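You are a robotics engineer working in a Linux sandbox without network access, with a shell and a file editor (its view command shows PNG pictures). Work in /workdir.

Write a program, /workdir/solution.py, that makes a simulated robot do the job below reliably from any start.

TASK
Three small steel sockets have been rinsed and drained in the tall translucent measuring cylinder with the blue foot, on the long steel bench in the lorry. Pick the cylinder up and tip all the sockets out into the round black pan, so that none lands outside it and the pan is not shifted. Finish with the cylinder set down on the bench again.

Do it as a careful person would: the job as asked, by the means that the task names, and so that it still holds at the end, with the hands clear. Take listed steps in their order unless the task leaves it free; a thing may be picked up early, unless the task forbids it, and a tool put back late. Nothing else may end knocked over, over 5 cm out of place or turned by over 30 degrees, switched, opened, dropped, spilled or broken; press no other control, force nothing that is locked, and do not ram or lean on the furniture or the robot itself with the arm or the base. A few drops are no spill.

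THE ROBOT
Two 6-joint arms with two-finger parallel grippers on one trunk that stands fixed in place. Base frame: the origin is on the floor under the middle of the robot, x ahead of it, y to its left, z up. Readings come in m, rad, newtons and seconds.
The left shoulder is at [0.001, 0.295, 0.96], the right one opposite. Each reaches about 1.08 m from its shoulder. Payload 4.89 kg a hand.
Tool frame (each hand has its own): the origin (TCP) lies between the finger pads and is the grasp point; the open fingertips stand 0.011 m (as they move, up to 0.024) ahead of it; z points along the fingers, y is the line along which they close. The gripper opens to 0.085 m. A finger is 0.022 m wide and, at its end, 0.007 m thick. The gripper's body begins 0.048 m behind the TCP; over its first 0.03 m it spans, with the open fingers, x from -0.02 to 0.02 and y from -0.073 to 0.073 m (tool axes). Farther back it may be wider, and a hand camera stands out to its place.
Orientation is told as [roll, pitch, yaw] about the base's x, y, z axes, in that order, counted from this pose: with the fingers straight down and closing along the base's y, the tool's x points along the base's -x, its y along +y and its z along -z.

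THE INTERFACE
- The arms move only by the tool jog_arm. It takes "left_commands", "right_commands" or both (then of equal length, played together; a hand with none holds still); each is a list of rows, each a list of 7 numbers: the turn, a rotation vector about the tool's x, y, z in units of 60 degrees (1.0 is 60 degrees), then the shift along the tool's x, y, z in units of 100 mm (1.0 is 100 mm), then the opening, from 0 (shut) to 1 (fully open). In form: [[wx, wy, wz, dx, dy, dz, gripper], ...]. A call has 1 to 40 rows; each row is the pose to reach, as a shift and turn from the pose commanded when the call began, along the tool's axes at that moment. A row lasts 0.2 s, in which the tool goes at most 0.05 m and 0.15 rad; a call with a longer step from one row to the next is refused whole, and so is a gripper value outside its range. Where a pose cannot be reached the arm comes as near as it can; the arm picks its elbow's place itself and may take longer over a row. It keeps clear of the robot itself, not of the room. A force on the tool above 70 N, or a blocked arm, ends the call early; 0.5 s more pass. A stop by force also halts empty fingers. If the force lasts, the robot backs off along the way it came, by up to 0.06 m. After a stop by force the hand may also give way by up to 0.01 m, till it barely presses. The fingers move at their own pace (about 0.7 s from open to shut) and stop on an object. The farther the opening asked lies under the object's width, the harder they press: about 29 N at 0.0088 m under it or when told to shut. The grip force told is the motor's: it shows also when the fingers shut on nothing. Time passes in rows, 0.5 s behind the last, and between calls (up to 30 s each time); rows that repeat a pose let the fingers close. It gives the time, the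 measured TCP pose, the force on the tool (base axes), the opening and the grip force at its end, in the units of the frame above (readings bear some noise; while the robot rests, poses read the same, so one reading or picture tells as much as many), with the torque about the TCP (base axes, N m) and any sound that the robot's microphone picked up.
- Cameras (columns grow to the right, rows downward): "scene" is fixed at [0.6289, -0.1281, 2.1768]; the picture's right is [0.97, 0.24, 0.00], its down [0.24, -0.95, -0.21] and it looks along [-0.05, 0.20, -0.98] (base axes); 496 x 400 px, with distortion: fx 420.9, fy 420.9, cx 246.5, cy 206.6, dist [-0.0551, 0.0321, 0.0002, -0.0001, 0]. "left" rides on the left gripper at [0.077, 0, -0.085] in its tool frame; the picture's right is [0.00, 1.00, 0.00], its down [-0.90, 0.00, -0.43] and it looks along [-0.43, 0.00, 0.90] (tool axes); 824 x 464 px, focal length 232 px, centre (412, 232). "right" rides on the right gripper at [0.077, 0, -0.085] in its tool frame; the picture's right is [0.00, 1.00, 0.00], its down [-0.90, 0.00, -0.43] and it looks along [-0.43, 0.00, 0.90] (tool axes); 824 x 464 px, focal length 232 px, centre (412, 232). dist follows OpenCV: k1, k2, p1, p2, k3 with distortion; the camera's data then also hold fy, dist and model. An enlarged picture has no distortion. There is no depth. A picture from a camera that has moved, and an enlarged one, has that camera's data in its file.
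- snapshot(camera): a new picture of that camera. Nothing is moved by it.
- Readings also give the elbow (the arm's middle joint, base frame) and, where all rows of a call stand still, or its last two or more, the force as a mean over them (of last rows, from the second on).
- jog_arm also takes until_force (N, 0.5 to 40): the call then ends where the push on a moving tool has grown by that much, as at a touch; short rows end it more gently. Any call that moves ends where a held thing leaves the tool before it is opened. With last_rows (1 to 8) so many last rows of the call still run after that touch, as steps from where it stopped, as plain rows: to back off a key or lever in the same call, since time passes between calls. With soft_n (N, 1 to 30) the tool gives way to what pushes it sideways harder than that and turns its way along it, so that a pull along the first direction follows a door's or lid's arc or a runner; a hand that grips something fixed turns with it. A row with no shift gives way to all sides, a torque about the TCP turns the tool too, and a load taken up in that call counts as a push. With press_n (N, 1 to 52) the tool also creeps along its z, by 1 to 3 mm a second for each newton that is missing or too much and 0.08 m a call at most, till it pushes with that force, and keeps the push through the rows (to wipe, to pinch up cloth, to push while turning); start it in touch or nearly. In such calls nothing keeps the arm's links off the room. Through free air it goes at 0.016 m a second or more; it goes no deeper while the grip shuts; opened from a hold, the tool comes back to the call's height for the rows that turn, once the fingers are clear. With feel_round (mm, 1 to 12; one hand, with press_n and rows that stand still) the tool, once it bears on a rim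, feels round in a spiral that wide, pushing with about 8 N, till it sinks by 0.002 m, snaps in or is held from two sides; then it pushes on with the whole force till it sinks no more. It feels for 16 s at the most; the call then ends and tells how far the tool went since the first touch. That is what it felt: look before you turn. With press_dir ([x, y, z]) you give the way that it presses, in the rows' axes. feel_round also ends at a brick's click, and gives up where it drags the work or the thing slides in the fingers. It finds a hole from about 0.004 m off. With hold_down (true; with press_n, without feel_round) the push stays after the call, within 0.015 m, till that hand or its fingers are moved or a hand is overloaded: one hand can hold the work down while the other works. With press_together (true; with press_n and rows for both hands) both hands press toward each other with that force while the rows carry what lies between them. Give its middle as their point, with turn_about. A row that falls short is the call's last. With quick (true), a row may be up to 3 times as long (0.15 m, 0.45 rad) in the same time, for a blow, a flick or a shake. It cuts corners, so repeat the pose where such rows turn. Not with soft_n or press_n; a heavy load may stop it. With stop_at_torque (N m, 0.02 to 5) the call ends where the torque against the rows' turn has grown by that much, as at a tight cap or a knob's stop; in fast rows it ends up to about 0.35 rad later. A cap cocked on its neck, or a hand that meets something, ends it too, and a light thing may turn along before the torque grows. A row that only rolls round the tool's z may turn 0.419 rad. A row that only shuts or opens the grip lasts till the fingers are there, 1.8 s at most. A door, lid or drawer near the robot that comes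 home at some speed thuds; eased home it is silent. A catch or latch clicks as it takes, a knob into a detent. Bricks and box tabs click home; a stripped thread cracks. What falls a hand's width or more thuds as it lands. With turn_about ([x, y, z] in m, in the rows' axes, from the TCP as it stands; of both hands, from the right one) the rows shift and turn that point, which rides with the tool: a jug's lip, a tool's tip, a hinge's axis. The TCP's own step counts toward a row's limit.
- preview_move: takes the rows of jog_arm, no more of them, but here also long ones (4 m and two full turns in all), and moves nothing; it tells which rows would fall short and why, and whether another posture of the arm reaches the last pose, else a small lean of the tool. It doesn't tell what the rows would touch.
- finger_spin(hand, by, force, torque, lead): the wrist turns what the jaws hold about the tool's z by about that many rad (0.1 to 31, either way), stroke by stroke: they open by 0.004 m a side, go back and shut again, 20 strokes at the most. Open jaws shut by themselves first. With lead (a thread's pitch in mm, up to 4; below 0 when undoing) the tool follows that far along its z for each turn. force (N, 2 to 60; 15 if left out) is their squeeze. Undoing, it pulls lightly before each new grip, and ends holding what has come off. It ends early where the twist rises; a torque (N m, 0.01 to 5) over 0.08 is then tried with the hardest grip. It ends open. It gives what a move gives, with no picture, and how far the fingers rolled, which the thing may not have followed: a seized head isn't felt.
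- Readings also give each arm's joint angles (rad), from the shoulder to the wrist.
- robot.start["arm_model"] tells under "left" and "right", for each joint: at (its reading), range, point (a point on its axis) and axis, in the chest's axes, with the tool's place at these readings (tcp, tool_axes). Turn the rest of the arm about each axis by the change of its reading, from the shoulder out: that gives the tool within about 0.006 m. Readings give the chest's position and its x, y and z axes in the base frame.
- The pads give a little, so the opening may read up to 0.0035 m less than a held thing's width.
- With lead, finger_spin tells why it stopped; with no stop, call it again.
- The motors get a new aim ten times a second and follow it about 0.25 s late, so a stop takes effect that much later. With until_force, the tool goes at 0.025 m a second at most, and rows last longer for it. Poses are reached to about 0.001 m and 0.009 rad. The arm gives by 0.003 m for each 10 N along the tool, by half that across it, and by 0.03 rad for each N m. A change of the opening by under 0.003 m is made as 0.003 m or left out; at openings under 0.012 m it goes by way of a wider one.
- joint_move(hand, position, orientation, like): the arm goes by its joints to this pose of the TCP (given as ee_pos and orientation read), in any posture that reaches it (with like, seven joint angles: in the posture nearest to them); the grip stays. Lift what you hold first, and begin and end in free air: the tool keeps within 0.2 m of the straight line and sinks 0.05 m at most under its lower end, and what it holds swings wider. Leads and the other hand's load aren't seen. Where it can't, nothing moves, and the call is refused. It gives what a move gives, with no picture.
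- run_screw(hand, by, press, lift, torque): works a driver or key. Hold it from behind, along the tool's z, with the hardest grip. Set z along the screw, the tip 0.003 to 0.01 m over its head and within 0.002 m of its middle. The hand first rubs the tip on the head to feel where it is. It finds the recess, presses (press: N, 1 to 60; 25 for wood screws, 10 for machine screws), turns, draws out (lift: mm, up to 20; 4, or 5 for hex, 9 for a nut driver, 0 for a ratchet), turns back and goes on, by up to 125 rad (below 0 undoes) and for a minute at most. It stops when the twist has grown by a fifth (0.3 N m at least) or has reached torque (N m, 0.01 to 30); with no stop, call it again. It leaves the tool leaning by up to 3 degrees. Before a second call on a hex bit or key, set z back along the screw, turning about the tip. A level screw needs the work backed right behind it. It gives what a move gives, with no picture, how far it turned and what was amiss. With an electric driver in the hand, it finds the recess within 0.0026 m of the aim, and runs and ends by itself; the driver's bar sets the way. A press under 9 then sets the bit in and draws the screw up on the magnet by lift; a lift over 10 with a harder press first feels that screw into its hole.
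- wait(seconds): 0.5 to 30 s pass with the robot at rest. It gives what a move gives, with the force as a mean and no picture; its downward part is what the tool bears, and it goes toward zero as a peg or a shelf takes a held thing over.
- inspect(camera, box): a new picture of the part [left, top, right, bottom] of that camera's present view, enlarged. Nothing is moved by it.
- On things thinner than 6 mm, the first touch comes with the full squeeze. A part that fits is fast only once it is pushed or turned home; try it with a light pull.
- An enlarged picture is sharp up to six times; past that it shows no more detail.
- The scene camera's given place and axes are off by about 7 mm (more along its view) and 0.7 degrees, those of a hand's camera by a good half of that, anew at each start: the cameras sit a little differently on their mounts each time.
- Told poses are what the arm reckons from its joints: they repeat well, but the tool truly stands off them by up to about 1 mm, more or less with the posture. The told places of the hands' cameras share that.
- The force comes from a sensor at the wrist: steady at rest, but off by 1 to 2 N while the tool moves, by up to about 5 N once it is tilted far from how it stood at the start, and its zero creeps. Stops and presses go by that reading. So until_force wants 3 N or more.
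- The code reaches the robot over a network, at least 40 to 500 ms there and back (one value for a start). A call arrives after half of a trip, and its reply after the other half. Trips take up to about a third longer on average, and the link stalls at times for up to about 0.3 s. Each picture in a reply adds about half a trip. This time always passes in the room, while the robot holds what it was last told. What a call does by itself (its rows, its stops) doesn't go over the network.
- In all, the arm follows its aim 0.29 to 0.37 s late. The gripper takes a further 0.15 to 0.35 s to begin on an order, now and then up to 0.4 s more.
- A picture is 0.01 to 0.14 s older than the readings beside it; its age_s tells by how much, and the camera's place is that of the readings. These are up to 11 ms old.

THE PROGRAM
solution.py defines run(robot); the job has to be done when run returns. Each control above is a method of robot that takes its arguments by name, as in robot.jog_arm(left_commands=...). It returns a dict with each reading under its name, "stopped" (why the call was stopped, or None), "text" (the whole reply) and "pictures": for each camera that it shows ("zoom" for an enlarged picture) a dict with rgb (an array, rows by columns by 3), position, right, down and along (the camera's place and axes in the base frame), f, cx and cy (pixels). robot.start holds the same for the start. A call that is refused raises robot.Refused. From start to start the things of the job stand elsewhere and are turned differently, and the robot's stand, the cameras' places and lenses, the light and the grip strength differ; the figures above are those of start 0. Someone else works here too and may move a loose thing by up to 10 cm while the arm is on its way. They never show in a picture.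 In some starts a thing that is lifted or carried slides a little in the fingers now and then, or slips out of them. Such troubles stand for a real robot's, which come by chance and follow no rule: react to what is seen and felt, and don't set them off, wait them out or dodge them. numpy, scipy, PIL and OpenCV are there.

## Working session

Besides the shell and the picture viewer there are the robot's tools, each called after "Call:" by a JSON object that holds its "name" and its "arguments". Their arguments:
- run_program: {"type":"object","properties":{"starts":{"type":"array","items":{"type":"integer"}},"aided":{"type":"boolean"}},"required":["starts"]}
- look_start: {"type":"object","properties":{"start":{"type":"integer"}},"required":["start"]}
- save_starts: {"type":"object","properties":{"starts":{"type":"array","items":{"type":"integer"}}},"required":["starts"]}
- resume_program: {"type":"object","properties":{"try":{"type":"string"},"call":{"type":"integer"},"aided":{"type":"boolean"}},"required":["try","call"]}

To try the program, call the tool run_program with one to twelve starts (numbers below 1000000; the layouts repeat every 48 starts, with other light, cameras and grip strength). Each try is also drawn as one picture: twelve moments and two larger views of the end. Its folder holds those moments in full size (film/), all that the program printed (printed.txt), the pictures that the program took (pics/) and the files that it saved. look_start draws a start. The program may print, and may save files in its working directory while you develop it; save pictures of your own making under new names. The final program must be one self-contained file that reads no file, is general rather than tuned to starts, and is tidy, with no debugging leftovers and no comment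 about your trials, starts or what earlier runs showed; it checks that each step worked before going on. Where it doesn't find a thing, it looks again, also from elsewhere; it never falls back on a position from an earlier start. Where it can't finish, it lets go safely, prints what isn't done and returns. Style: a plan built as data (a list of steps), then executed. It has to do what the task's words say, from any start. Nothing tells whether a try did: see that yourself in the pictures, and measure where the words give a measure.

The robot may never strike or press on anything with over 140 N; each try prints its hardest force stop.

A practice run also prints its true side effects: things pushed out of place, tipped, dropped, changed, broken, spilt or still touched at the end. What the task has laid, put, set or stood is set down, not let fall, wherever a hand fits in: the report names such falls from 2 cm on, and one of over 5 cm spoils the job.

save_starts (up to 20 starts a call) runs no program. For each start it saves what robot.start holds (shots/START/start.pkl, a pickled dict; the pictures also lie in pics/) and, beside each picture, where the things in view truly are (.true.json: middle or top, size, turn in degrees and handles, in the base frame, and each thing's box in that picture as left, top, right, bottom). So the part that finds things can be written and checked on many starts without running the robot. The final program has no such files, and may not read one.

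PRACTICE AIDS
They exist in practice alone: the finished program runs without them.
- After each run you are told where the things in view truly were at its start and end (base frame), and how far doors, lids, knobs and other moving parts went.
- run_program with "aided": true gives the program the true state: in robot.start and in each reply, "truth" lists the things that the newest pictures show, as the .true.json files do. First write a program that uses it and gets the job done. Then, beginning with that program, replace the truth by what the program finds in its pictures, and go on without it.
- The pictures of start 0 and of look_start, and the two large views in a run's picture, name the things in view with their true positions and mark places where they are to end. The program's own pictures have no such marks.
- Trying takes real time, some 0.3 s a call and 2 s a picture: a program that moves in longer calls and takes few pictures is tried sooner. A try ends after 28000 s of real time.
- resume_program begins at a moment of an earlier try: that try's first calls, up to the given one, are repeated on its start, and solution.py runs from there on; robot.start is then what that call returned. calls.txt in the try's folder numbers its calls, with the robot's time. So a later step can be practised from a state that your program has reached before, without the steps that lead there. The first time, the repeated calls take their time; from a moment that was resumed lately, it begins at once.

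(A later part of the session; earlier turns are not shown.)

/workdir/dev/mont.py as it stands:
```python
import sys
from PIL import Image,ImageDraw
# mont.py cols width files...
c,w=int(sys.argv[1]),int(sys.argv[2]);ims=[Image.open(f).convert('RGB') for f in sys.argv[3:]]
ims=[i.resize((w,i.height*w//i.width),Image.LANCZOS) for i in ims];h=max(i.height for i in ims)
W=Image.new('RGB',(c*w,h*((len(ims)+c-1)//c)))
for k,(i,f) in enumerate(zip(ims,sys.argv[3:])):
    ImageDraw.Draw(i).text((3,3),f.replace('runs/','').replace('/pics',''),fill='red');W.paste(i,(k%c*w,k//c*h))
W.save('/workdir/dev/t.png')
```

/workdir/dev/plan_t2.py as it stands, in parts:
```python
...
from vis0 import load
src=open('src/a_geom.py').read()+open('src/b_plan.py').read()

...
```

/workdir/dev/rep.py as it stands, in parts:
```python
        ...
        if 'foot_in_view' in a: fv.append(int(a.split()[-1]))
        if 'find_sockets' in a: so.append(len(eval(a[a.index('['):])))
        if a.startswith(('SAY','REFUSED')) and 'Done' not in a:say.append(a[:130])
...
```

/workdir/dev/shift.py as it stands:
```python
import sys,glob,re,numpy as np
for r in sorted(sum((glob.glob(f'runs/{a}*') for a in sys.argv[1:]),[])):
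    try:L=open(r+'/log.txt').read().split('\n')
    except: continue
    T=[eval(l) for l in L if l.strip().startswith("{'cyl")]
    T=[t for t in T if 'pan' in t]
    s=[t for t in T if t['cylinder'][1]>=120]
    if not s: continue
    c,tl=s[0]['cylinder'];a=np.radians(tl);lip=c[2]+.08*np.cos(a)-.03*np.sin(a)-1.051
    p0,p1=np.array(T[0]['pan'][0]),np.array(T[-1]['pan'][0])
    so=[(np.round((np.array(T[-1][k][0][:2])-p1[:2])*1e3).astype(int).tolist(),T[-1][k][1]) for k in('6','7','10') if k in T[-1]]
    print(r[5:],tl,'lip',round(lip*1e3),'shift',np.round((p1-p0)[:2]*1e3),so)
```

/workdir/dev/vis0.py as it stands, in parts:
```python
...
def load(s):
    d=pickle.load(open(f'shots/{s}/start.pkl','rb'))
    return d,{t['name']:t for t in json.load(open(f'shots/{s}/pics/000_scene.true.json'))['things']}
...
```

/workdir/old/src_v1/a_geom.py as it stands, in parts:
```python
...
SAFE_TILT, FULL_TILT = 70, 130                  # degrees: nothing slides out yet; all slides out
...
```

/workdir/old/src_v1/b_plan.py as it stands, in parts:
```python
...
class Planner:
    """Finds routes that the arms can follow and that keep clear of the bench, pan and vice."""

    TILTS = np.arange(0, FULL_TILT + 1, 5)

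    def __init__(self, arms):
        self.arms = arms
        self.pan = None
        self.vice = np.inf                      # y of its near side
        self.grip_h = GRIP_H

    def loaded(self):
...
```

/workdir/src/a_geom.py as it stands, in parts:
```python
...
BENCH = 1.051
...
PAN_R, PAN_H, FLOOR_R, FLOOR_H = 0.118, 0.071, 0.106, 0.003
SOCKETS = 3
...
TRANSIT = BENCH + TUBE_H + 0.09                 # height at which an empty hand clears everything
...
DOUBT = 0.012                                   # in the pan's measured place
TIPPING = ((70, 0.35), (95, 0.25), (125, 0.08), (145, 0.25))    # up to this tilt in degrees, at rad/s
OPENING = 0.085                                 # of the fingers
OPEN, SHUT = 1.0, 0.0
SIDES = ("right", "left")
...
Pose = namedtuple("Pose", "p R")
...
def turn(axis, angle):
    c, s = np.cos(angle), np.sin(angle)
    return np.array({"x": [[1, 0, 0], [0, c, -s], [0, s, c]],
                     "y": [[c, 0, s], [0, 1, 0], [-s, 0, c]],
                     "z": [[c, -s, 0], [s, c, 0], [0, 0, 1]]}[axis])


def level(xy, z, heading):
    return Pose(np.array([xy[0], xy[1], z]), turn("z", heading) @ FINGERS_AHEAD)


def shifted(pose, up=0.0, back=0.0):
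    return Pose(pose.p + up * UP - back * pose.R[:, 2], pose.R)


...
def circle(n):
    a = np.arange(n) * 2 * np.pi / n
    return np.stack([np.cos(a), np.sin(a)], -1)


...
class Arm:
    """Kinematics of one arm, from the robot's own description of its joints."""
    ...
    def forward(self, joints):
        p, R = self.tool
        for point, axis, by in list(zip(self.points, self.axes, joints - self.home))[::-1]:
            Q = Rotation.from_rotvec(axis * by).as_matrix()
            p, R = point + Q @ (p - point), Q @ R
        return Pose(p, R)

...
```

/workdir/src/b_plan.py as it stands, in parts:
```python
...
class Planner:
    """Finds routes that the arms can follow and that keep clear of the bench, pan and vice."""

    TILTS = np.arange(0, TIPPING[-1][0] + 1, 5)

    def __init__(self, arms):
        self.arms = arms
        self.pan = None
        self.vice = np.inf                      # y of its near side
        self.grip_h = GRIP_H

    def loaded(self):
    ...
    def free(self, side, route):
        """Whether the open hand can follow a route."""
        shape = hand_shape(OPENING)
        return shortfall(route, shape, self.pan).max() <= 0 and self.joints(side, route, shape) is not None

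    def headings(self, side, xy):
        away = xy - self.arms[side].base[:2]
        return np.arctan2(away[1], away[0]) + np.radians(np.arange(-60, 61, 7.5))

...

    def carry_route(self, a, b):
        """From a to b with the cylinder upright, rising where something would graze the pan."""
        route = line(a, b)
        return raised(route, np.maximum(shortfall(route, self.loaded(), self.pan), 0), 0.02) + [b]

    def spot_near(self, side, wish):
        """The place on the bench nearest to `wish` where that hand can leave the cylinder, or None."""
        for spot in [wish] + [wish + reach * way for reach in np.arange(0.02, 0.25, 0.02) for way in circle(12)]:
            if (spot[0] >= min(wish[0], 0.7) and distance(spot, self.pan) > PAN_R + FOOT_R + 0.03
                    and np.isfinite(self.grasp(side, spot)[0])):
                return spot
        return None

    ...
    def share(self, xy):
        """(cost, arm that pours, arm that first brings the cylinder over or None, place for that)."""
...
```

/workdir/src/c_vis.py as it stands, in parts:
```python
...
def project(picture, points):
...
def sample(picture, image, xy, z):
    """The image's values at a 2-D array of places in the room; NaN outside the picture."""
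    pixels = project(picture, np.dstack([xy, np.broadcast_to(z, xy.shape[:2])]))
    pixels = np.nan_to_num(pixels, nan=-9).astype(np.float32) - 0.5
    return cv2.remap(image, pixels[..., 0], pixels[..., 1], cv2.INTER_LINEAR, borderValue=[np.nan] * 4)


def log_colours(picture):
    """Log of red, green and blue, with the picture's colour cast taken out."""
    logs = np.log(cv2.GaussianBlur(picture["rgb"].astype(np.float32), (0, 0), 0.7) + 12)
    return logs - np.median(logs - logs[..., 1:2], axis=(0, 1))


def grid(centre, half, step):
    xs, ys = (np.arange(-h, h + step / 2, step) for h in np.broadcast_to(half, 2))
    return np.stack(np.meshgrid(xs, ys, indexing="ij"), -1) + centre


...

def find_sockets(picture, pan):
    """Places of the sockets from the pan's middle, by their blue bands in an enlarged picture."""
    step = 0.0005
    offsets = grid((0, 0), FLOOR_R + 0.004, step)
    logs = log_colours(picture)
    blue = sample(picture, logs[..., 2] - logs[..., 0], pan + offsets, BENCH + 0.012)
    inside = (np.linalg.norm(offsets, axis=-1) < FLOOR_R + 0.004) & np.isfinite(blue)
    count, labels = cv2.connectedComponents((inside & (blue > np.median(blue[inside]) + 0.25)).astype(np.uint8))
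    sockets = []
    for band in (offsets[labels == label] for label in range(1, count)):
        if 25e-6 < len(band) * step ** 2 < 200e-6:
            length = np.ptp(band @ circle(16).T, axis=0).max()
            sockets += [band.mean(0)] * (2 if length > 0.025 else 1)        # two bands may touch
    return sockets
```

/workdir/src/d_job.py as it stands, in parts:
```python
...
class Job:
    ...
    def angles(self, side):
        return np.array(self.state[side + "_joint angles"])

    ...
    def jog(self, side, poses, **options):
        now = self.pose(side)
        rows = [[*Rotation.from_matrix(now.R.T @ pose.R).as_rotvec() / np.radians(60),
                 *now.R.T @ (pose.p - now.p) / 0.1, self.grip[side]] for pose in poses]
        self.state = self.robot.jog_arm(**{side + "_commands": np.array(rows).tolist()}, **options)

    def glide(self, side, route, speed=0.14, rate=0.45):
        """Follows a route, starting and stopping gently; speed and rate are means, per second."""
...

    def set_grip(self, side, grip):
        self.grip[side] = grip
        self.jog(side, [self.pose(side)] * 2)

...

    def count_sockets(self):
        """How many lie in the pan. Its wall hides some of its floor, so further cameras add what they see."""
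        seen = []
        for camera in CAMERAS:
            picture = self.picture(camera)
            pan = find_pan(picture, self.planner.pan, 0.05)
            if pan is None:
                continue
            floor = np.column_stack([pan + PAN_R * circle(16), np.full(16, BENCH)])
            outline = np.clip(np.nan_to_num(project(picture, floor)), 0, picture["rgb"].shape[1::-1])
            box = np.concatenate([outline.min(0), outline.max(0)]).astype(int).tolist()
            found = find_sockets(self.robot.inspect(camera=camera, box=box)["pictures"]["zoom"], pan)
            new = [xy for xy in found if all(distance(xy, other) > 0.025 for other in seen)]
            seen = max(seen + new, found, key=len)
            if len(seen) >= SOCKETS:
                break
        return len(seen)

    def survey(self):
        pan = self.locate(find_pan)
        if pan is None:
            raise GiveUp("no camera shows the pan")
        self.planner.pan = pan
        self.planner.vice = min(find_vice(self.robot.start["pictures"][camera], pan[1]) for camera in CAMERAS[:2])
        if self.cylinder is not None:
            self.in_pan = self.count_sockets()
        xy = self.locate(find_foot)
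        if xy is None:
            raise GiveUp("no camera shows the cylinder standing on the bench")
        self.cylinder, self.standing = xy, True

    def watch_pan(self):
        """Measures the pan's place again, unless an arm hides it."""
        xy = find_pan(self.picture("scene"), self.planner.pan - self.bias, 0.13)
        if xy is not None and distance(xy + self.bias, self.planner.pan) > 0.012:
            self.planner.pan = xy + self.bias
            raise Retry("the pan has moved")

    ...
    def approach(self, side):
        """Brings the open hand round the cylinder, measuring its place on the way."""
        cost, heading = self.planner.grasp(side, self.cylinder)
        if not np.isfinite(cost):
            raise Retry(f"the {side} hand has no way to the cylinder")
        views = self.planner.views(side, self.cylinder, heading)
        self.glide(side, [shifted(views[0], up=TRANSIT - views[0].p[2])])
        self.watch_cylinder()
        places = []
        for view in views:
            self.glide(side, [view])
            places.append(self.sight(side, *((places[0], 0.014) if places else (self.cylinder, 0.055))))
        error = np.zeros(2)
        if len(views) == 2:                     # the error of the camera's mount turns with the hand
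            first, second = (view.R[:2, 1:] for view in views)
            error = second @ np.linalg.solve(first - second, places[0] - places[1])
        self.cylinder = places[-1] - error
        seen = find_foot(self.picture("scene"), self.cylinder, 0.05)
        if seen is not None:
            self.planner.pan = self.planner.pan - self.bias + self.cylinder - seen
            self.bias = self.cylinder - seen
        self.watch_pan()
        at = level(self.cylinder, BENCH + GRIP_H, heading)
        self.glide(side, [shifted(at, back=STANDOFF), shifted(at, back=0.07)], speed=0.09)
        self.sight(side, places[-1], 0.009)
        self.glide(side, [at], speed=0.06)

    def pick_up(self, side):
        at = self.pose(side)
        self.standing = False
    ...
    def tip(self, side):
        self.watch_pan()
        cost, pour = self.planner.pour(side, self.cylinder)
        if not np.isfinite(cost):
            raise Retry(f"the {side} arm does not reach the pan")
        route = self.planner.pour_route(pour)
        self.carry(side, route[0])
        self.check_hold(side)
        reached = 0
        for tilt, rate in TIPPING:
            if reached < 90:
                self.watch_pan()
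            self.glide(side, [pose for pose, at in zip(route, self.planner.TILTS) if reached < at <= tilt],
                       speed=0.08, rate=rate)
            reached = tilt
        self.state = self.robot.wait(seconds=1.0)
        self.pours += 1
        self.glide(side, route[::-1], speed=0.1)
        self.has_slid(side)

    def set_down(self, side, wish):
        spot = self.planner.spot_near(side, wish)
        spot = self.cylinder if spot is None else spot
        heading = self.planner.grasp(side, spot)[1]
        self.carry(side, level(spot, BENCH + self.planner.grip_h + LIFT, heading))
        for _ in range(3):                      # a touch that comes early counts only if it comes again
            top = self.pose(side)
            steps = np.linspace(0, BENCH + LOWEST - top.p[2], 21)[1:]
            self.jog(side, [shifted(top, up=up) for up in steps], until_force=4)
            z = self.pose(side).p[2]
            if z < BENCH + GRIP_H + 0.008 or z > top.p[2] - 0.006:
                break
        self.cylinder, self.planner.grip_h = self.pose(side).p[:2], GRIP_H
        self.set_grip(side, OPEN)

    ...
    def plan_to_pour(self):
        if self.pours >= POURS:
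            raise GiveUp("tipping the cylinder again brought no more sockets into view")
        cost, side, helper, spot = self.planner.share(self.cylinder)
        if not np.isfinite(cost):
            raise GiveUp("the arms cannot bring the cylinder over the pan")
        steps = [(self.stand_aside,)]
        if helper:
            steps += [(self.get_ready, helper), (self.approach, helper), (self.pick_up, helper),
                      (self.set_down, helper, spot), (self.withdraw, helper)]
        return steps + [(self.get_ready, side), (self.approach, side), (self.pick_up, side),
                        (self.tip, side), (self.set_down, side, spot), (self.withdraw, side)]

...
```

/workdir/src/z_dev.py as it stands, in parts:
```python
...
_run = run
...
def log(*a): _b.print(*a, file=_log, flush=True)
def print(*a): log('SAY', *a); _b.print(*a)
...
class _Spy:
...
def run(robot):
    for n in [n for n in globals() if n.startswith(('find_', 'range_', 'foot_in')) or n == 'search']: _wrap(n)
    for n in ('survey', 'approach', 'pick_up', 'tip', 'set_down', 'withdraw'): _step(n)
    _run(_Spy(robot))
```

```bash
cd /workdir && python3 - <<'EOF'
a=open('src/a_geom.py').read()
a=a.replace('''TIPPING = ((70, 0.35), (95, 0.25), (125, 0.08), (145, 0.25))    # up to this tilt in degrees, at rad/s
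''','''SAFE_TILT, FULL_TILT = 70, 145                  # degrees: nothing slides out yet; all slides out
POUR_RATE = 0.2                                 # rad/s between the two
''')
open('src/a_geom.py','w').write(a)
b=open('src/b_plan.py').read()
b=b.replace('TIPPING[-1][0] + 1','FULL_TILT + 1')
b=b.replace('''    def carry_route(self, a, b):''','''    def view_of_pan(self, side):
        """A pose from which that hand's camera sees the pan's floor between the fingers, or None."""
        for back, dip in ((0.13, 0.6), (0.18, 0.45), (0.24, 0.3)):
            for heading in self.headings(side, self.pan)[[8, 6, 10]]:
                pose = shifted(level(self.pan, TRANSIT, heading), back=back)
                pose = Pose(pose.p, pose.R @ turn("y", -dip))
                if self.free(side, [pose]):
                    return pose
        return None

    def carry_route(self, a, b):''')
open('src/b_plan.py','w').write(b)

c=open('src/c_vis.py').read()
c=c[:c.index('def find_sockets')]+'''def count_sockets(picture, pan):
    """How many sockets an enlarged picture shows in the pan, by their blue bands."""
    step = 0.0005
    places = grid(pan, PAN_R, step)
    logs = log_colours(picture)
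    blue = sample(picture, logs[..., 2] - logs[..., 0], places, BENCH + 0.012)
    inside = (np.linalg.norm(places - pan, axis=-1) < PAN_R) & np.isfinite(blue)
    count, labels = cv2.connectedComponents((inside & (blue > np.median(blue[inside]) + 0.25)).astype(np.uint8))
    bands = [places[labels == label] for label in range(1, count)]
    lengths = [np.ptp(band @ circle(16).T, axis=0).max() for band in bands if 25e-6 < len(band) * step ** 2 < 200e-6]
    return sum(2 if length > 0.025 else 1 for length in lengths)            # two bands may touch


'''
open('src/c_vis.py','w').write(c)

d=open('src/d_job.py').read()
i,j=d.index('    def count_sockets(self):'),d.index('    def survey(self):')
d=d[:i]+'''    def sockets_seen(self, camera, pan):
        picture = self.picture(camera)
        outline = project(picture, np.column_stack([pan + PAN_R * circle(16), np.full(16, BENCH)]))
        outline = np.clip(outline, 0, picture["rgb"].shape[1::-1])
        box = np.concatenate([outline.min(0), outline.max(0)]).astype(int).tolist()
        return count_sockets(self.robot.inspect(camera=camera, box=box)["pictures"]["zoom"], pan)

    def look_into_pan(self):
        """Counts the sockets in it; the wall may hide one from the scene camera, so a hand looks too."""
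        self.in_pan = self.sockets_seen("scene", self.planner.pan - self.bias)
        for side in SIDES:
            if self.in_pan < SOCKETS and self.angles(side)[5] < 0:
                view = self.planner.view_of_pan(side)
                if view is not None:
                    self.glide(side, [view])
                    self.in_pan = max(self.in_pan, self.sockets_seen(side, self.planner.pan))
                    self.go_up(side)

'''+d[j:]
d=d.replace('''        if self.cylinder is not None:
            self.in_pan = self.count_sockets()
''','''        if self.pours:
            self.look_into_pan()
''')
i,j=d.index('        reached = 0\n'),d.index('        self.glide(side, route[::-1]')
d=d[:i]+'''        self.watch_pan()
        safe = list(self.planner.TILTS).index(SAFE_TILT)
        self.glide(side, route[:safe + 1], speed=0.08, rate=0.35)
        self.watch_pan()
        self.pours += 1
        self.glide(side, route[safe:], speed=0.08, rate=POUR_RATE)
        self.state = self.robot.wait(seconds=1.0)
'''+d[j:]
d=d.replace('''    def set_down(self, side, wish):
        spot = self.planner.spot_near(side, wish)
''','''    def set_down(self, side, wish=None):
        """Stands the cylinder on the bench near `wish`, or where it was taken from."""
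        spot = self.planner.spot_near(side, self.cylinder if wish is None else wish)
''')
d=d.replace('(self.tip, side), (self.set_down, side, spot), (self.withdraw, side)]','(self.tip, side), (self.set_down, side), (self.withdraw, side)]')
d=d.replace('''        now = self.pose(side)
        self.glide(side, [shifted(now, up=max(TRANSIT - now.p[2], 0))])
        self.glide(side, [self.arms[side].forward(self.READY)])
''','''        self.go_up(side)
''')
d=d.replace('''    def set_grip(self, side, grip):''','''    def go_up(self, side):
        now = self.pose(side)
        if now.p[2] < TRANSIT - 0.01:
            self.glide(side, [shifted(now, up=TRANSIT - now.p[2])])
        self.glide(side, [self.arms[side].forward(self.READY)])

    def set_grip(self, side, grip):''')
open('src/d_job.py','w').write(d)
z=open('src/z_dev.py').read()
z=z.replace("'foot_in'))","'foot_in', 'count_'))")
z=z.replace("    _run(_Spy(robot))","""    if DEV_PEEP:
        old = Job.sockets_seen
        Job.sockets_seen = lambda self, camera, pan: old(self, camera, pan) * (camera != 'scene')
    _run(_Spy(robot))""")
open('src/z_dev.py','w').write(z)
r=open('dev/rep.py').read()
r=r.replace("if 'find_sockets' in a: so.append(len(eval(a[a.index('['):])))","if 'count_sockets' in a: so.append(int(a.split()[-1]))")
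open('dev/rep.py','w').write(r)
EOF
cat > mk.sh <<'EOF'
#!/bin/bash
# ./mk.sh -> clean build; ./mk.sh 1 'X = ..' -> dev build with overrides
cd /workdir
cat src/a_geom.py src/b_plan.py src/c_vis.py src/d_job.py > solution.py
if [ -n "$1" ]; then cat src/z_dev.py >> solution.py; printf "DEV_PICS = $1\nDEV_PEEP = 0\n$2\n" >> solution.py; fi
python3 -m py_compile solution.py
EOF
cat > dev/peep.py <<'EOF'
exec(open('dev/lib.py').read())
o=[]
for s in range(48):
    d,T=load(s);P=Planner({h:Arm(d['arm_model'][h],np.array(d['chest position'])) for h in SIDES})
    P.pan=np.array(T['drain pan']['centre'][:2]);c=np.array(T['measuring cylinder']['centre'][:2]);P.vice=.62 if s not in(11,20) else .72
    side=P.share(c)[1];v=P.view_of_pan(side);o.append(None if v is None else round(v.R[2,2],2))
print(*o)
EOF
python3 dev/peep.py; ./mk.sh 1 'DEV_PEEP = 1'
```

```text
-0.43 -0.56 -0.56 -0.56 -0.43 -0.43 -0.43 -0.43 -0.43 -0.3 -0.43 -0.56 -0.43 -0.43 -0.3 -0.43 -0.43 -0.43 -0.43 -0.3 -0.56 -0.3 -0.43 -0.43 -0.43 -0.43 -0.3 -0.56 -0.43 -0.43 -0.56 -0.3 -0.3 -0.43 -0.43 -0.43 -0.43 -0.56 -0.43 -0.43 -0.43 -0.43 -0.43 -0.43 -0.3 -0.43 -0.43 -0.43
```

Call:
{"name": "run_program", "arguments": {"starts": [212,213,214,215,216,217,218,219,220,221,222,223], "aided": true}}

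```text
start 212: the program ran to its end; ended at 321 s after 194 calls; force stops 0; side effects: none; picture: runs/012_start212/film.png
truly, at the start (base frame, m): measuring cylinder middle [0.8, 0.004, 1.131], turned 180.0 degrees; drain pan middle [0.824, 0.475, 1.086], turned 114.0 degrees; 6 mm socket middle [0.809, -0.007, 1.069], turned 180.0 degrees; 7 mm socket middle [0.809, 0.015, 1.069], turned 180.0 degrees; 10 mm socket middle [0.787, 0.004, 1.069], turned 180.0 degrees
truly, at the end (base frame, m): measuring cylinder middle [0.869, -0.028, 1.131], turned -176.0 degrees; drain pan middle [0.824, 0.476, 1.086], turned 114.0 degrees; 6 mm socket middle [0.819, 0.513, 1.062], turned 53.0 degrees; 7 mm socket middle [0.809, 0.559, 1.062], turned -55.0 degrees; 10 mm socket middle [0.839, 0.54, 1.064], turned -107.0 degrees
truly, parts that move: vice jaw slides from 0 (shut) to 90 (open) mm: 0 at the start, 0 to 0 on the way, 0 at the end; vice handle turns from 0 (shut) to 5400 (open) degrees: 0 at the start, 0 to 0 on the way, 0 at the end
Looking again, because the cylinder has slid in the fingers.
Looking again, because the cylinder has slid in the fingers.
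Looking again, because the cylinder is not where it was.
Giving up, because tipping the cylinder again brought no more sockets into view.
Not done: 2 of 3 sockets were seen in the pan.

start 213: the program ran to its end; ended at 123 s after 87 calls; force stops 0; side effects: none; picture: runs/012_start213/film.png
truly, at the start (base frame, m): measuring cylinder middle [0.865, -0.151, 1.131], turned 180.0 degrees; drain pan middle [1.006, 0.109, 1.086], turned -24.0 degrees; 6 mm socket middle [0.874, -0.162, 1.069], turned 180.0 degrees; 7 mm socket middle [0.874, -0.14, 1.069], turned 180.0 degrees; 10 mm socket middle [0.852, -0.151, 1.069], turned 180.0 degrees
truly, at the end (base frame, m): measuring cylinder middle [0.862, -0.149, 1.131], turned 164.0 degrees; drain pan middle [1.006, 0.109, 1.086], turned -24.0 degrees; 6 mm socket middle [1.051, 0.19, 1.061], turned 41.0 degrees; 7 mm socket middle [0.999, 0.125, 1.062], turned 92.0 degrees; 10 mm socket middle [1.012, 0.197, 1.064], turned -141.0 degrees
Looking again, because the cylinder has slid in the fingers.
Done: the sockets lie in the pan and the cylinder stands on the bench.

start 214: the program ran to its end; ended at 91 s after 55 calls; force stops 0; side effects: none; picture: runs/012_start214/film.png
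truly, at the start (base frame, m): measuring cylinder middle [0.8, -0.159, 1.131], turned 180.0 degrees; drain pan middle [0.967, 0.306, 1.086], turned -128.0 degrees; 7 mm socket middle [0.809, -0.148, 1.069], turned 180.0 degrees; 10 mm socket middle [0.787, -0.159, 1.069], turned 180.0 degrees
truly, at the end (base frame, m): measuring cylinder middle [0.799, -0.159, 1.131], turned -180.0 degrees; drain pan middle [0.967, 0.307, 1.086], turned -128.0 degrees; 6 mm socket middle [1.015, 0.382, 1.062], turned 65.0 degrees; 7 mm socket middle [1.003, 0.36, 1.062], turned -121.0 degrees; 10 mm socket middle [0.96, 0.392, 1.064], turned -169.0 degrees
Done: the sockets lie in the pan and the cylinder stands on the bench.

start 215: the program ran to its end; ended at 155 s after 91 calls; force stops 0; side effects: none; picture: runs/012_start215/film.png
truly, at the start (base frame, m): measuring cylinder middle [0.706, -0.151, 1.131], turned 180.0 degrees; drain pan middle [0.867, 0.072, 1.086], turned -73.0 degrees; 6 mm socket middle [0.715, -0.162, 1.069], turned 180.0 degrees; 10 mm socket middle [0.693, -0.151, 1.069], turned 180.0 degrees
truly, at the end (base frame, m): measuring cylinder middle [0.917, -0.129, 1.131], turned -155.0 degrees; drain pan middle [0.867, 0.072, 1.086], turned -73.0 degrees; 6 mm socket middle [0.833, 0.116, 1.062], turned -147.0 degrees; 7 mm socket middle [0.849, 0.122, 1.062], turned -164.0 degrees; 10 mm socket middle [0.843, 0.158, 1.064], turned -139.0 degrees
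Looking again, because the cylinder has slid in the fingers.
Done: the sockets lie in the pan and the cylinder stands on the bench.

start 216: the program ran to its end; ended at 97 s after 55 calls; force stops 0; side effects: none; picture: runs/012_start216/film.png
truly, at the start (base frame, m): measuring cylinder middle [0.683, -0.201, 1.131], turned 180.0 degrees; drain pan middle [0.88, 0.107, 1.086], turned 99.0 degrees; 6 mm socket middle [0.692, -0.212, 1.069], turned 180.0 degrees; 7 mm socket middle [0.692, -0.19, 1.069], turned 180.0 degrees; 10 mm socket middle [0.67, -0.201, 1.069], turned 180.0 degrees
truly, at the end (base frame, m): measuring cylinder middle [0.684, -0.2, 1.131], turned -178.0 degrees; drain pan middle [0.88, 0.107, 1.086], turned 99.0 degrees; 6 mm socket middle [0.831, 0.173, 1.061], turned 170.0 degrees; 7 mm socket middle [0.9, 0.133, 1.062], turned -55.0 degrees; 10 mm socket middle [0.838, 0.117, 1.064], turned 84.0 degrees
Done: the sockets lie in the pan and the cylinder stands on the bench.

start 217: the program ran to its end; ended at 98 s after 55 calls; force stops 0; side effects: none; picture: runs/012_start217/film.png
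truly, at the start (base frame, m): measuring cylinder middle [0.8, -0.09, 1.131], turned -180.0 degrees; drain pan middle [0.936, 0.425, 1.086], turned 15.0 degrees; 6 mm socket middle [0.809, -0.101, 1.069], turned 180.0 degrees; 7 mm socket middle [0.809, -0.079, 1.069], turned -180.0 degrees; 10 mm socket middle [0.787, -0.09, 1.069], turned -180.0 degrees
truly, at the end (base frame, m): measuring cylinder middle [0.799, -0.089, 1.131], turned -180.0 degrees; drain pan middle [0.936, 0.426, 1.086], turned 15.0 degrees; 6 mm socket middle [0.944, 0.519, 1.061], turned 79.0 degrees; 7 mm socket middle [0.937, 0.498, 1.062], turned 118.0 degrees; 10 mm socket middle [0.914, 0.509, 1.069], turned 163.0 degrees; vice handle middle [0.595, 0.7, 1.084], turned to 0.0 degrees (shut 0.0, open 5400.0); vice jaw middle [0.76, 0.7, 1.132], slid to 0.0 (shut 0.0, open 0.09)
truly, parts that move: vice handle turns from 0 (shut) to 5400 (open) degrees: 0 at the start, 0 to 0 on the way, 0 at the end; vice jaw slides from 0 (shut) to 90 (open) mm: 0 at the start, 0 to 0 on the way, 0 at the end
Done: the sockets lie in the pan and the cylinder stands on the bench.

start 218: the program ran to its end; ended at 143 s after 83 calls; force stops 0; side effects: none; picture: runs/012_start218/film.png
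truly, at the start (base frame, m): measuring cylinder middle [0.864, -0.201, 1.131], turned -180.0 degrees; drain pan middle [1.024, 0.253, 1.086], turned 94.0 degrees; 6 mm socket middle [0.873, -0.212, 1.069], turned 180.0 degrees; 7 mm socket middle [0.873, -0.19, 1.069], turned -180.0 degrees; 10 mm socket middle [0.851, -0.201, 1.069], turned -180.0 degrees
truly, at the end (base frame, m): measuring cylinder middle [0.899, -0.006, 1.131], turned -170.0 degrees; drain pan middle [1.024, 0.253, 1.086], turned 95.0 degrees; 6 mm socket middle [1.093, 0.308, 1.062], turned -27.0 degrees; 7 mm socket middle [1.049, 0.339, 1.062], turned 16.0 degrees; 10 mm socket middle [0.975, 0.254, 1.064], turned -116.0 degrees
Done: the sockets lie in the pan and the cylinder stands on the bench.

start 219: the program ran to its end; ended at 107 s after 55 calls; force stops 0; side effects: none; picture: runs/012_start219/film.png
truly, at the start (base frame, m): measuring cylinder middle [0.8, -0.144, 1.131], turned 180.0 degrees; drain pan middle [0.761, 0.282, 1.086], turned -149.0 degrees; 6 mm socket middle [0.809, -0.155, 1.069], turned 180.0 degrees; 7 mm socket middle [0.809, -0.133, 1.069], turned 180.0 degrees; 10 mm socket middle [0.787, -0.144, 1.069], turned 180.0 degrees
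truly, at the end (base frame, m): measuring cylinder middle [0.801, -0.144, 1.131], turned -179.0 degrees; drain pan middle [0.761, 0.282, 1.086], turned -149.0 degrees; 6 mm socket middle [0.815, 0.354, 1.061], turned -18.0 degrees; 7 mm socket middle [0.799, 0.357, 1.062], turned -21.0 degrees; 10 mm socket middle [0.779, 0.369, 1.064], turned 122.0 degrees; vice handle middle [0.595, 0.7, 1.084], turned to 0.0 degrees (shut 0.0, open 5400.0); vice jaw middle [0.76, 0.7, 1.132], slid to 0.0 (shut 0.0, open 0.09)
truly, parts that move: vice handle turns from 0 (shut) to 5400 (open) degrees: 0 at the start, 0 to 0 on the way, 0 at the end; vice jaw slides from 0 (shut) to 90 (open) mm: 0 at the start, 0 to 0 on the way, 0 at the end
Done: the sockets lie in the pan and the cylinder stands on the bench.

start 220: the program ran to its end; ended at 112 s after 55 calls; force stops 0; side effects: none; picture: runs/012_start220/film.png
truly, at the start (base frame, m): measuring cylinder middle [0.844, -0.151, 1.131], turned 180.0 degrees; drain pan middle [0.739, 0.231, 1.086], turned 36.0 degrees; 6 mm socket middle [0.853, -0.162, 1.069], turned 180.0 degrees; 7 mm socket middle [0.853, -0.14, 1.069], turned 180.0 degrees; 10 mm socket middle [0.831, -0.151, 1.069], turned 180.0 degrees
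truly, at the end (base frame, m): measuring cylinder middle [0.844, -0.151, 1.131], turned 180.0 degrees; drain pan middle [0.738, 0.232, 1.086], turned 36.0 degrees; 6 mm socket middle [0.697, 0.312, 1.069], turned -67.0 degrees; 7 mm socket middle [0.74, 0.275, 1.062], turned 152.0 degrees; 10 mm socket middle [0.682, 0.304, 1.069], turned -134.0 degrees
Done: the sockets lie in the pan and the cylinder stands on the bench.

start 221: the program ran to its end; ended at 94 s after 57 calls; force stops 0; side effects: none; picture: runs/012_start221/film.png
truly, at the start (base frame, m): measuring cylinder middle [0.8, -0.203, 1.131], turned -180.0 degrees; drain pan middle [0.979, 0.165, 1.086], turned -179.0 degrees; 6 mm socket middle [0.809, -0.214, 1.069], turned 180.0 degrees; 7 mm socket middle [0.809, -0.192, 1.069], turned -180.0 degrees; 10 mm socket middle [0.787, -0.203, 1.069], turned -180.0 degrees
truly, at the end (base frame, m): measuring cylinder middle [0.791, -0.196, 1.131], turned 173.0 degrees; drain pan middle [0.979, 0.166, 1.086], turned -179.0 degrees; 6 mm socket middle [0.995, 0.247, 1.062], turned 156.0 degrees; 7 mm socket middle [1.024, 0.225, 1.062], turned -19.0 degrees; 10 mm socket middle [0.977, 0.208, 1.064], turned -64.0 degrees; vice jaw middle [0.76, 0.7, 1.132], slid to 0.0 (shut 0.0, open 0.09)
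truly, parts that move: vice handle turns from 0 (shut) to 5400 (open) degrees: 0 at the start, 0 to 0 on the way, 0 at the end; vice jaw slides from 0 (shut) to 90 (open) mm: 0 at the start, 0 to 0 on the way, 0 at the end
Done: the sockets lie in the pan and the cylinder stands on the bench.

start 222: the program ran to its end; ended at 132 s after 83 calls; force stops 0; side effects: none; picture: runs/012_start222/film.png
truly, at the start (base frame, m): measuring cylinder middle [0.975, -0.201, 1.131], turned 180.0 degrees; drain pan middle [0.844, 0.3, 1.086], turned 17.0 degrees; 6 mm socket middle [0.984, -0.212, 1.069], turned 180.0 degrees; 7 mm socket middle [0.984, -0.19, 1.069], turned 180.0 degrees; 10 mm socket middle [0.962, -0.201, 1.069], turned 180.0 degrees
truly, at the end (base frame, m): measuring cylinder middle [0.891, -0.037, 1.131], turned -170.0 degrees; drain pan middle [0.844, 0.301, 1.086], turned 17.0 degrees; 6 mm socket middle [0.889, 0.385, 1.061], turned 58.0 degrees; 7 mm socket middle [0.861, 0.379, 1.062], turned 178.0 degrees; 10 mm socket middle [0.831, 0.37, 1.064], turned 172.0 degrees
Done: the sockets lie in the pan and the cylinder stands on the bench.

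start 223: the program ran to its end; ended at 134 s after 89 calls; force stops 0; side effects: none; picture: runs/012_start223/film.png
truly, at the start (base frame, m): measuring cylinder middle [0.8, -0.399, 1.131], turned 180.0 degrees; drain pan middle [0.929, 0.058, 1.086], turned -164.0 degrees; 6 mm socket middle [0.809, -0.41, 1.069], turned 180.0 degrees; 7 mm socket middle [0.809, -0.388, 1.069], turned 180.0 degrees; 10 mm socket middle [0.787, -0.399, 1.069], turned 180.0 degrees
truly, at the end (base frame, m): measuring cylinder middle [0.933, -0.147, 1.131], turned -170.0 degrees; drain pan middle [0.928, 0.059, 1.086], turned -164.0 degrees; 6 mm socket middle [0.933, 0.154, 1.061], turned -111.0 degrees; 7 mm socket middle [0.915, 0.146, 1.062], turned -137.0 degrees; 10 mm socket middle [0.903, 0.077, 1.064], turned -128.0 degrees
Looking again, because the cylinder has slid in the fingers.
Done: the sockets lie in the pan and the cylinder stands on the bench.
```

```bash
cd /workdir && python3 dev/rep.py 012; python3 dev/shift.py 012
```

```text
012_start212 320.8 ['step 2,1 raw 3 err 1 pan 6', 'step 2,1 raw 3 err 1 pan 6', 'step 2,1 raw 3 err 1 pan 8', 'step 2,1 raw 3 err 0 pan 5'] off 67 [403, 411, 214, 196, 393, 109, 448, 132, 398, 222, 127, 135] [3, 2, 3, 2, 3, 2, 3, 2, 3, 2] SAY Looking again, because the cylinder has slid in the fingers. SAY Looking again, because the cylinder has slid in the fingers. SAY Looking again, because the cylinder is not where it was. SAY Giving up, because tipping the cylinder again brought no more sockets into view. SAY Not done: 2 of 3 sockets were seen in the pan.
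012_start213 122.7 ['step 4,1 raw 12 err 0 pan 4', 'step 4,0 raw 11 err 0 pan 5'] off 45 [701, 167, 662, 273, 284, 89] [3, 3] SAY Looking again, because the cylinder has slid in the fingers.
012_start214 91.0 ['step 5,1 raw 9 err 1 pan 4'] off 2 [616, 644, 717, 729] [3, 3]
012_start215 154.5 ['step 2,1 raw 4 err 3 pan 3', 'step 3,2 raw 4 err 2 pan 3'] off 43 [432, 436, 0, 420, 325, 316, 257] [3, 3] SAY Looking again, because the cylinder has slid in the fingers.
012_start216 96.5 ['step 4,1 raw 9 err 1 pan 5'] off 2 [723, 690, 735, 740] [3, 4]
012_start217 97.6 ['step 1,1 raw 3 err 1 pan 4'] off 2 [570, 574, 574, 584] [3, 4]
012_start218 142.7 ['step 1,1 raw 2 err 1 pan 5', 'step 3,1 raw 4 err 2 pan 4'] off 2 [380, 370, 409, 415, 430, 443] [3, 3]
012_start219 106.0 ['step 3,2 raw 7 err 0 pan 4'] off 2 [632, 667, 678, 691] [4, 4]
012_start220 111.6 ['step 4,1 raw 5 err 1 pan 2'] off 4 [346, 342, 306, 321] [3, 3]
012_start221 93.4 ['step 2,1 raw 4 err 1 pan 6'] off 20 [495, 494, 530, 134] [3, 4]
012_start222 131.6 ['step 3,2 raw 5 err 1 pan 6', 'step 3,1 raw 6 err 3 pan 5'] off 2 [373, 372, 610, 616, 642, 645] [3, 4]
012_start223 133.2 ['step 1,1 raw 4 err 2 pan 7', 'step 1,1 raw 3 err 3 pan 3'] off 42 [492, 468, 24, 532, 584, 598, 609] [3, 3] SAY Looking again, because the cylinder has slid in the fingers.
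012_start212 145 lip 101 shift [0. 1.] [([-5, 37], 90), ([-15, 83], 90), ([15, 64], 90)]
012_start213 145 lip 122 shift [0. 0.] [([45, 81], 90), ([-7, 16], 90), ([6, 88], 90)]
012_start214 145 lip 99 shift [0. 1.] [([48, 75], 90), ([36, 53], 90), ([-7, 85], 90)]
012_start215 145 lip 107 shift [0. 0.] [([-34, 44], 90), ([-18, 50], 90), ([-24, 86], 90)]
012_start216 145 lip 99 shift [0. 0.] [([-49, 66], 90), ([20, 26], 90), ([-42, 10], 90)]
012_start217 145 lip 100 shift [0. 1.] [([8, 93], 90), ([1, 72], 90), ([-22, 83], 180)]
012_start218 145 lip 99 shift [0. 0.] [([69, 55], 90), ([25, 86], 90), ([-49, 1], 90)]
012_start219 145 lip 98 shift [0. 0.] [([54, 72], 90), ([38, 75], 90), ([18, 87], 90)]
012_start220 145 lip 101 shift [-1.  1.] [([-41, 80], 0), ([2, 43], 90), ([-56, 72], 180)]
012_start221 145 lip 94 shift [0. 1.] [([16, 81], 90), ([45, 59], 90), ([-2, 42], 90)]
012_start222 145 lip 99 shift [0. 1.] [([45, 84], 90), ([17, 78], 90), ([-13, 69], 90)]
012_start223 145 lip 94 shift [-1.  1.] [([5, 95], 90), ([-13, 87], 90), ([-25, 18], 90)]
```

```bash
cd /workdir && cat > dev/trace.py <<'EOF'
import sys,glob,re,numpy as np
for r in sys.argv[1:]:
    L=open(glob.glob(f'runs/*start{r}')[-1]+'/log.txt').read().split('\n');print(r)
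    for a,b in zip(L,L[1:]):
        m=re.match(r'([\d.]+) (jog_arm|wait) \w+ (\[.*?\]) w ([\d.]+) ([\d.]+)',a)
        if m and b.strip().startswith("{'cyl"):
            c=eval(b)['cylinder'];print(' ',m[1],'z',round((eval(m[3])[2]-1.051)*1e3),'tilt',c[1],((np.array(c[0])-eval(m[3]))*1e3).round().astype(int),m[4],m[5],'STOP' if 'stopped' in a else '',end=';')
        elif a.startswith(('STEP tip','STEP set','SAY')): print('\n',a[:60],end=':')
        elif 'foot_in' in a: print(' fv',a.split()[-1],end='')
    print()
EOF
python3 dev/trace.py 212 213 221; grep -n -B14 'not where' runs/012_start212/log.txt | cut -c1-170 | grep -v search; python3 dev/mont.py 4 480 $(for s in 212 216 217 219; do ls runs/012_start$s/pics/*zoom.png | tail -2; done)
```

```text
212
  39.4 z 82 tilt 0 [ 1  0 -2] 0.0589 29.7 ; fv 403  42.4 z 121 tilt 0 [ 2  0 -1] 0.0589 29.6 ; fv 411
 STEP tip left:  48.3 z 122 tilt 0 [ 1  0 -2] 0.0584 28.6 ; fv 214  54.6 z 149 tilt 70 [-1 -5 -2] 0.0579 29.0 ;  63.4 z 180 tilt 145 [-1 -3  4] 0.0579 27.9 ;  65.6 z 180 tilt 145 [-1 -3  4] 0.0579 28.0 ;  73.1 z 123 tilt 2 [-1  0 -6] 0.0579 27.9 ; fv 196
 STEP set_down left:  78.4 z 123 tilt 2 [-2  1 -6] 0.0579 28.5 ;  82.3 z 87 tilt 2 [-1  1 -6] 0.0579 28.4 STOP;  124.3 z 82 tilt 0 [ 1  0 -2] 0.0579 29.5 ; fv 393  127.3 z 122 tilt 0 [  8  -2 -39] 0.0584 30.0 ; fv 109
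 SAY Looking again, because the cylinder has slid in the fing:
 STEP set_down left [0.7971 0.0052]:  130.0 z 145 tilt 0 [ 15  -5 -65] 0.0589 29.3 ;  131.7 z 145 tilt 0 [ 15  -6 -65] 0.0589 29.6 STOP;  173.2 z 82 tilt 0 [ 2 -1 -2] 0.0584 29.5 ; fv 448  176.2 z 121 tilt 0 [  3  -1 -27] 0.0584 29.8 ; fv 132
 SAY Looking again, because the cylinder has slid in the fing:
 STEP set_down left [0.8117 0.0009]:  179.0 z 145 tilt 0 [  3  -1 -27] 0.0584 29.1 ;  182.5 z 107 tilt 0 [  4  -1 -27] 0.0584 29.6 STOP;  184.3 z 107 tilt 0 [  4  -1 -27] 0.0584 30.3 STOP;
 SAY Looking again, because the cylinder is not where it was.:  256.9 z 82 tilt 0 [ 1  0 -2] 0.0584 29.6 ; fv 398  259.9 z 122 tilt 0 [  5  -2 -23] 0.0584 30.0 ; fv 222
 STEP tip left:  265.8 z 121 tilt 1 [  4   0 -25] 0.0584 30.2 ; fv 127  272.1 z 149 tilt 70 [  6 -22  -8] 0.0584 30.2 ;  281.0 z 180 tilt 145 [  5 -14  20] 0.0584 29.7 ;  283.2 z 180 tilt 145 [  5 -14  20] 0.0584 29.7 ;  290.8 z 123 tilt 2 [  0   0 -22] 0.0579 29.4 ; fv 135
 STEP set_down left:  296.2 z 122 tilt 3 [ -1   1 -26] 0.0579 29.5 ;  298.8 z 109 tilt 3 [ -1   1 -26] 0.0579 29.7 STOP;  300.6 z 109 tilt 3 [  0   1 -26] 0.0579 29.7 STOP;
 SAY Giving up, because tipping the cylinder again brought no:
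 SAY Not done: 2 of 3 sockets were seen in the pan.:
213
  34.4 z 82 tilt 0 [ 0  0 -2] 0.0595 37.3 ; fv 701  37.4 z 122 tilt 0 [  1  -1 -42] 0.0588 37.7 ; fv 167
 SAY Looking again, because the cylinder has slid in the fing:
 STEP set_down left [ 0.8654 -0.151 ]:  39.1 z 144 tilt 0 [  1   0 -42] 0.0588 36.6 ;  41.2 z 127 tilt 1 [ -1   0 -46] 0.058 36.3 STOP;  42.4 z 127 tilt 1 [  0   0 -46] 0.058 36.8 STOP;  72.0 z 81 tilt 0 [ 0  0 -1] 0.058 37.3 ; fv 662  74.2 z 122 tilt 0 [  3  -3 -38] 0.0585 37.4 ; fv 273
 STEP tip left:  76.8 z 122 tilt 0 [  4  -2 -37] 0.0585 37.9 ; fv 284  81.9 z 145 tilt 70 [ -7 -35 -12] 0.0585 37.3 ;  89.8 z 176 tilt 145 [ -4 -20  29] 0.0585 37.2 ;  91.5 z 176 tilt 145 [ -4 -20  29] 0.0585 37.8 ;  98.5 z 122 tilt 6 [ -8   3 -36] 0.058 37.0 ; fv 89
 STEP set_down left:  100.8 z 145 tilt 6 [ -7   5 -36] 0.058 36.6 ;  103.2 z 121 tilt 6 [ -7   5 -36] 0.058 36.4 STOP;  104.5 z 120 tilt 6 [ -7   5 -36] 0.058 36.1 STOP;
 SAY Done: the sockets lie in the pan and the cylinder stands:
221
  35.3 z 82 tilt 0 [ 0  1 -2] 0.0592 39.6 ; fv 495  37.7 z 122 tilt 0 [-1  2 -3] 0.0588 38.1 ; fv 494
 STEP tip left:  42.0 z 122 tilt 1 [-2  1 -3] 0.0584 36.6 ; fv 530  47.5 z 149 tilt 70 [-3 -1 -2] 0.0584 36.1 ;  55.8 z 181 tilt 145 [-5  4 -4] 0.058 35.8 ;  57.6 z 181 tilt 145 [-5  4 -4] 0.058 36.1 ;  64.8 z 123 tilt 5 [-14   5  -8] 0.058 34.9 ; fv 134
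 STEP set_down left:  68.8 z 145 tilt 5 [-12   9  -8] 0.058 34.9 ;  72.4 z 97 tilt 5 [-13  10 -13] 0.058 34.9 STOP;  73.9 z 97 tilt 5 [-13   9 -13] 0.058 34.7 STOP;
 SAY Done: the sockets lie in the pan and the cylinder stands:
251-210.9 jog_arm left [0.6862, -0.0209, 1.3015] w 0.0851 0.0 F [1.7, -0.6, 0.2] [-0.09, 0.08, -0.05] None []
252-   pic scene {'cylinder': ([0.816, 0.0, 1.131], 0), 'pan': ([0.824, 0.476, 1.086], 0), '6': ([0.819, 0.513, 1.062], 90), '7': ([0.809, 0.559, 1.062], 90), '10': ([0.8
254-    find_foot [0.8185, 0.005]
255-213.6 jog_arm left [0.6882, -0.0217, 1.1954] w 0.0851 0.1 F [1.9, -0.4, 0.8] [-0.1, 0.15, -0.06] None []
256-   pic left {'cylinder': ([0.816, 0.0, 1.131], 0), 'pan': ([0.824, 0.476, 1.086], 0), '6': ([0.819, 0.513, 1.062], 90), '7': ([0.809, 0.559, 1.062], 90), '10': ([0.83
258-    find_foot [0.811, 0.001]
259-    range_foot [0.8184, 0.0023]
260-216.8 jog_arm left [0.6951, 0.0489, 1.1951] w 0.0851 0.0 F [2.0, -1.6, 0.0] [-0.14, 0.08, -0.08] None []
261-   pic left {'cylinder': ([0.868, -0.029, 1.131], 0), 'pan': ([0.824, 0.476, 1.086], 0), '6': ([0.819, 0.513, 1.062], 90), '7': ([0.809, 0.559, 1.062], 90), '10': ([0
263-    find_foot [0.8644, -0.0257]
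264-    range_foot [0.873, -0.0291]
265:SAY Looking again, because the cylinder is not where it was.
```

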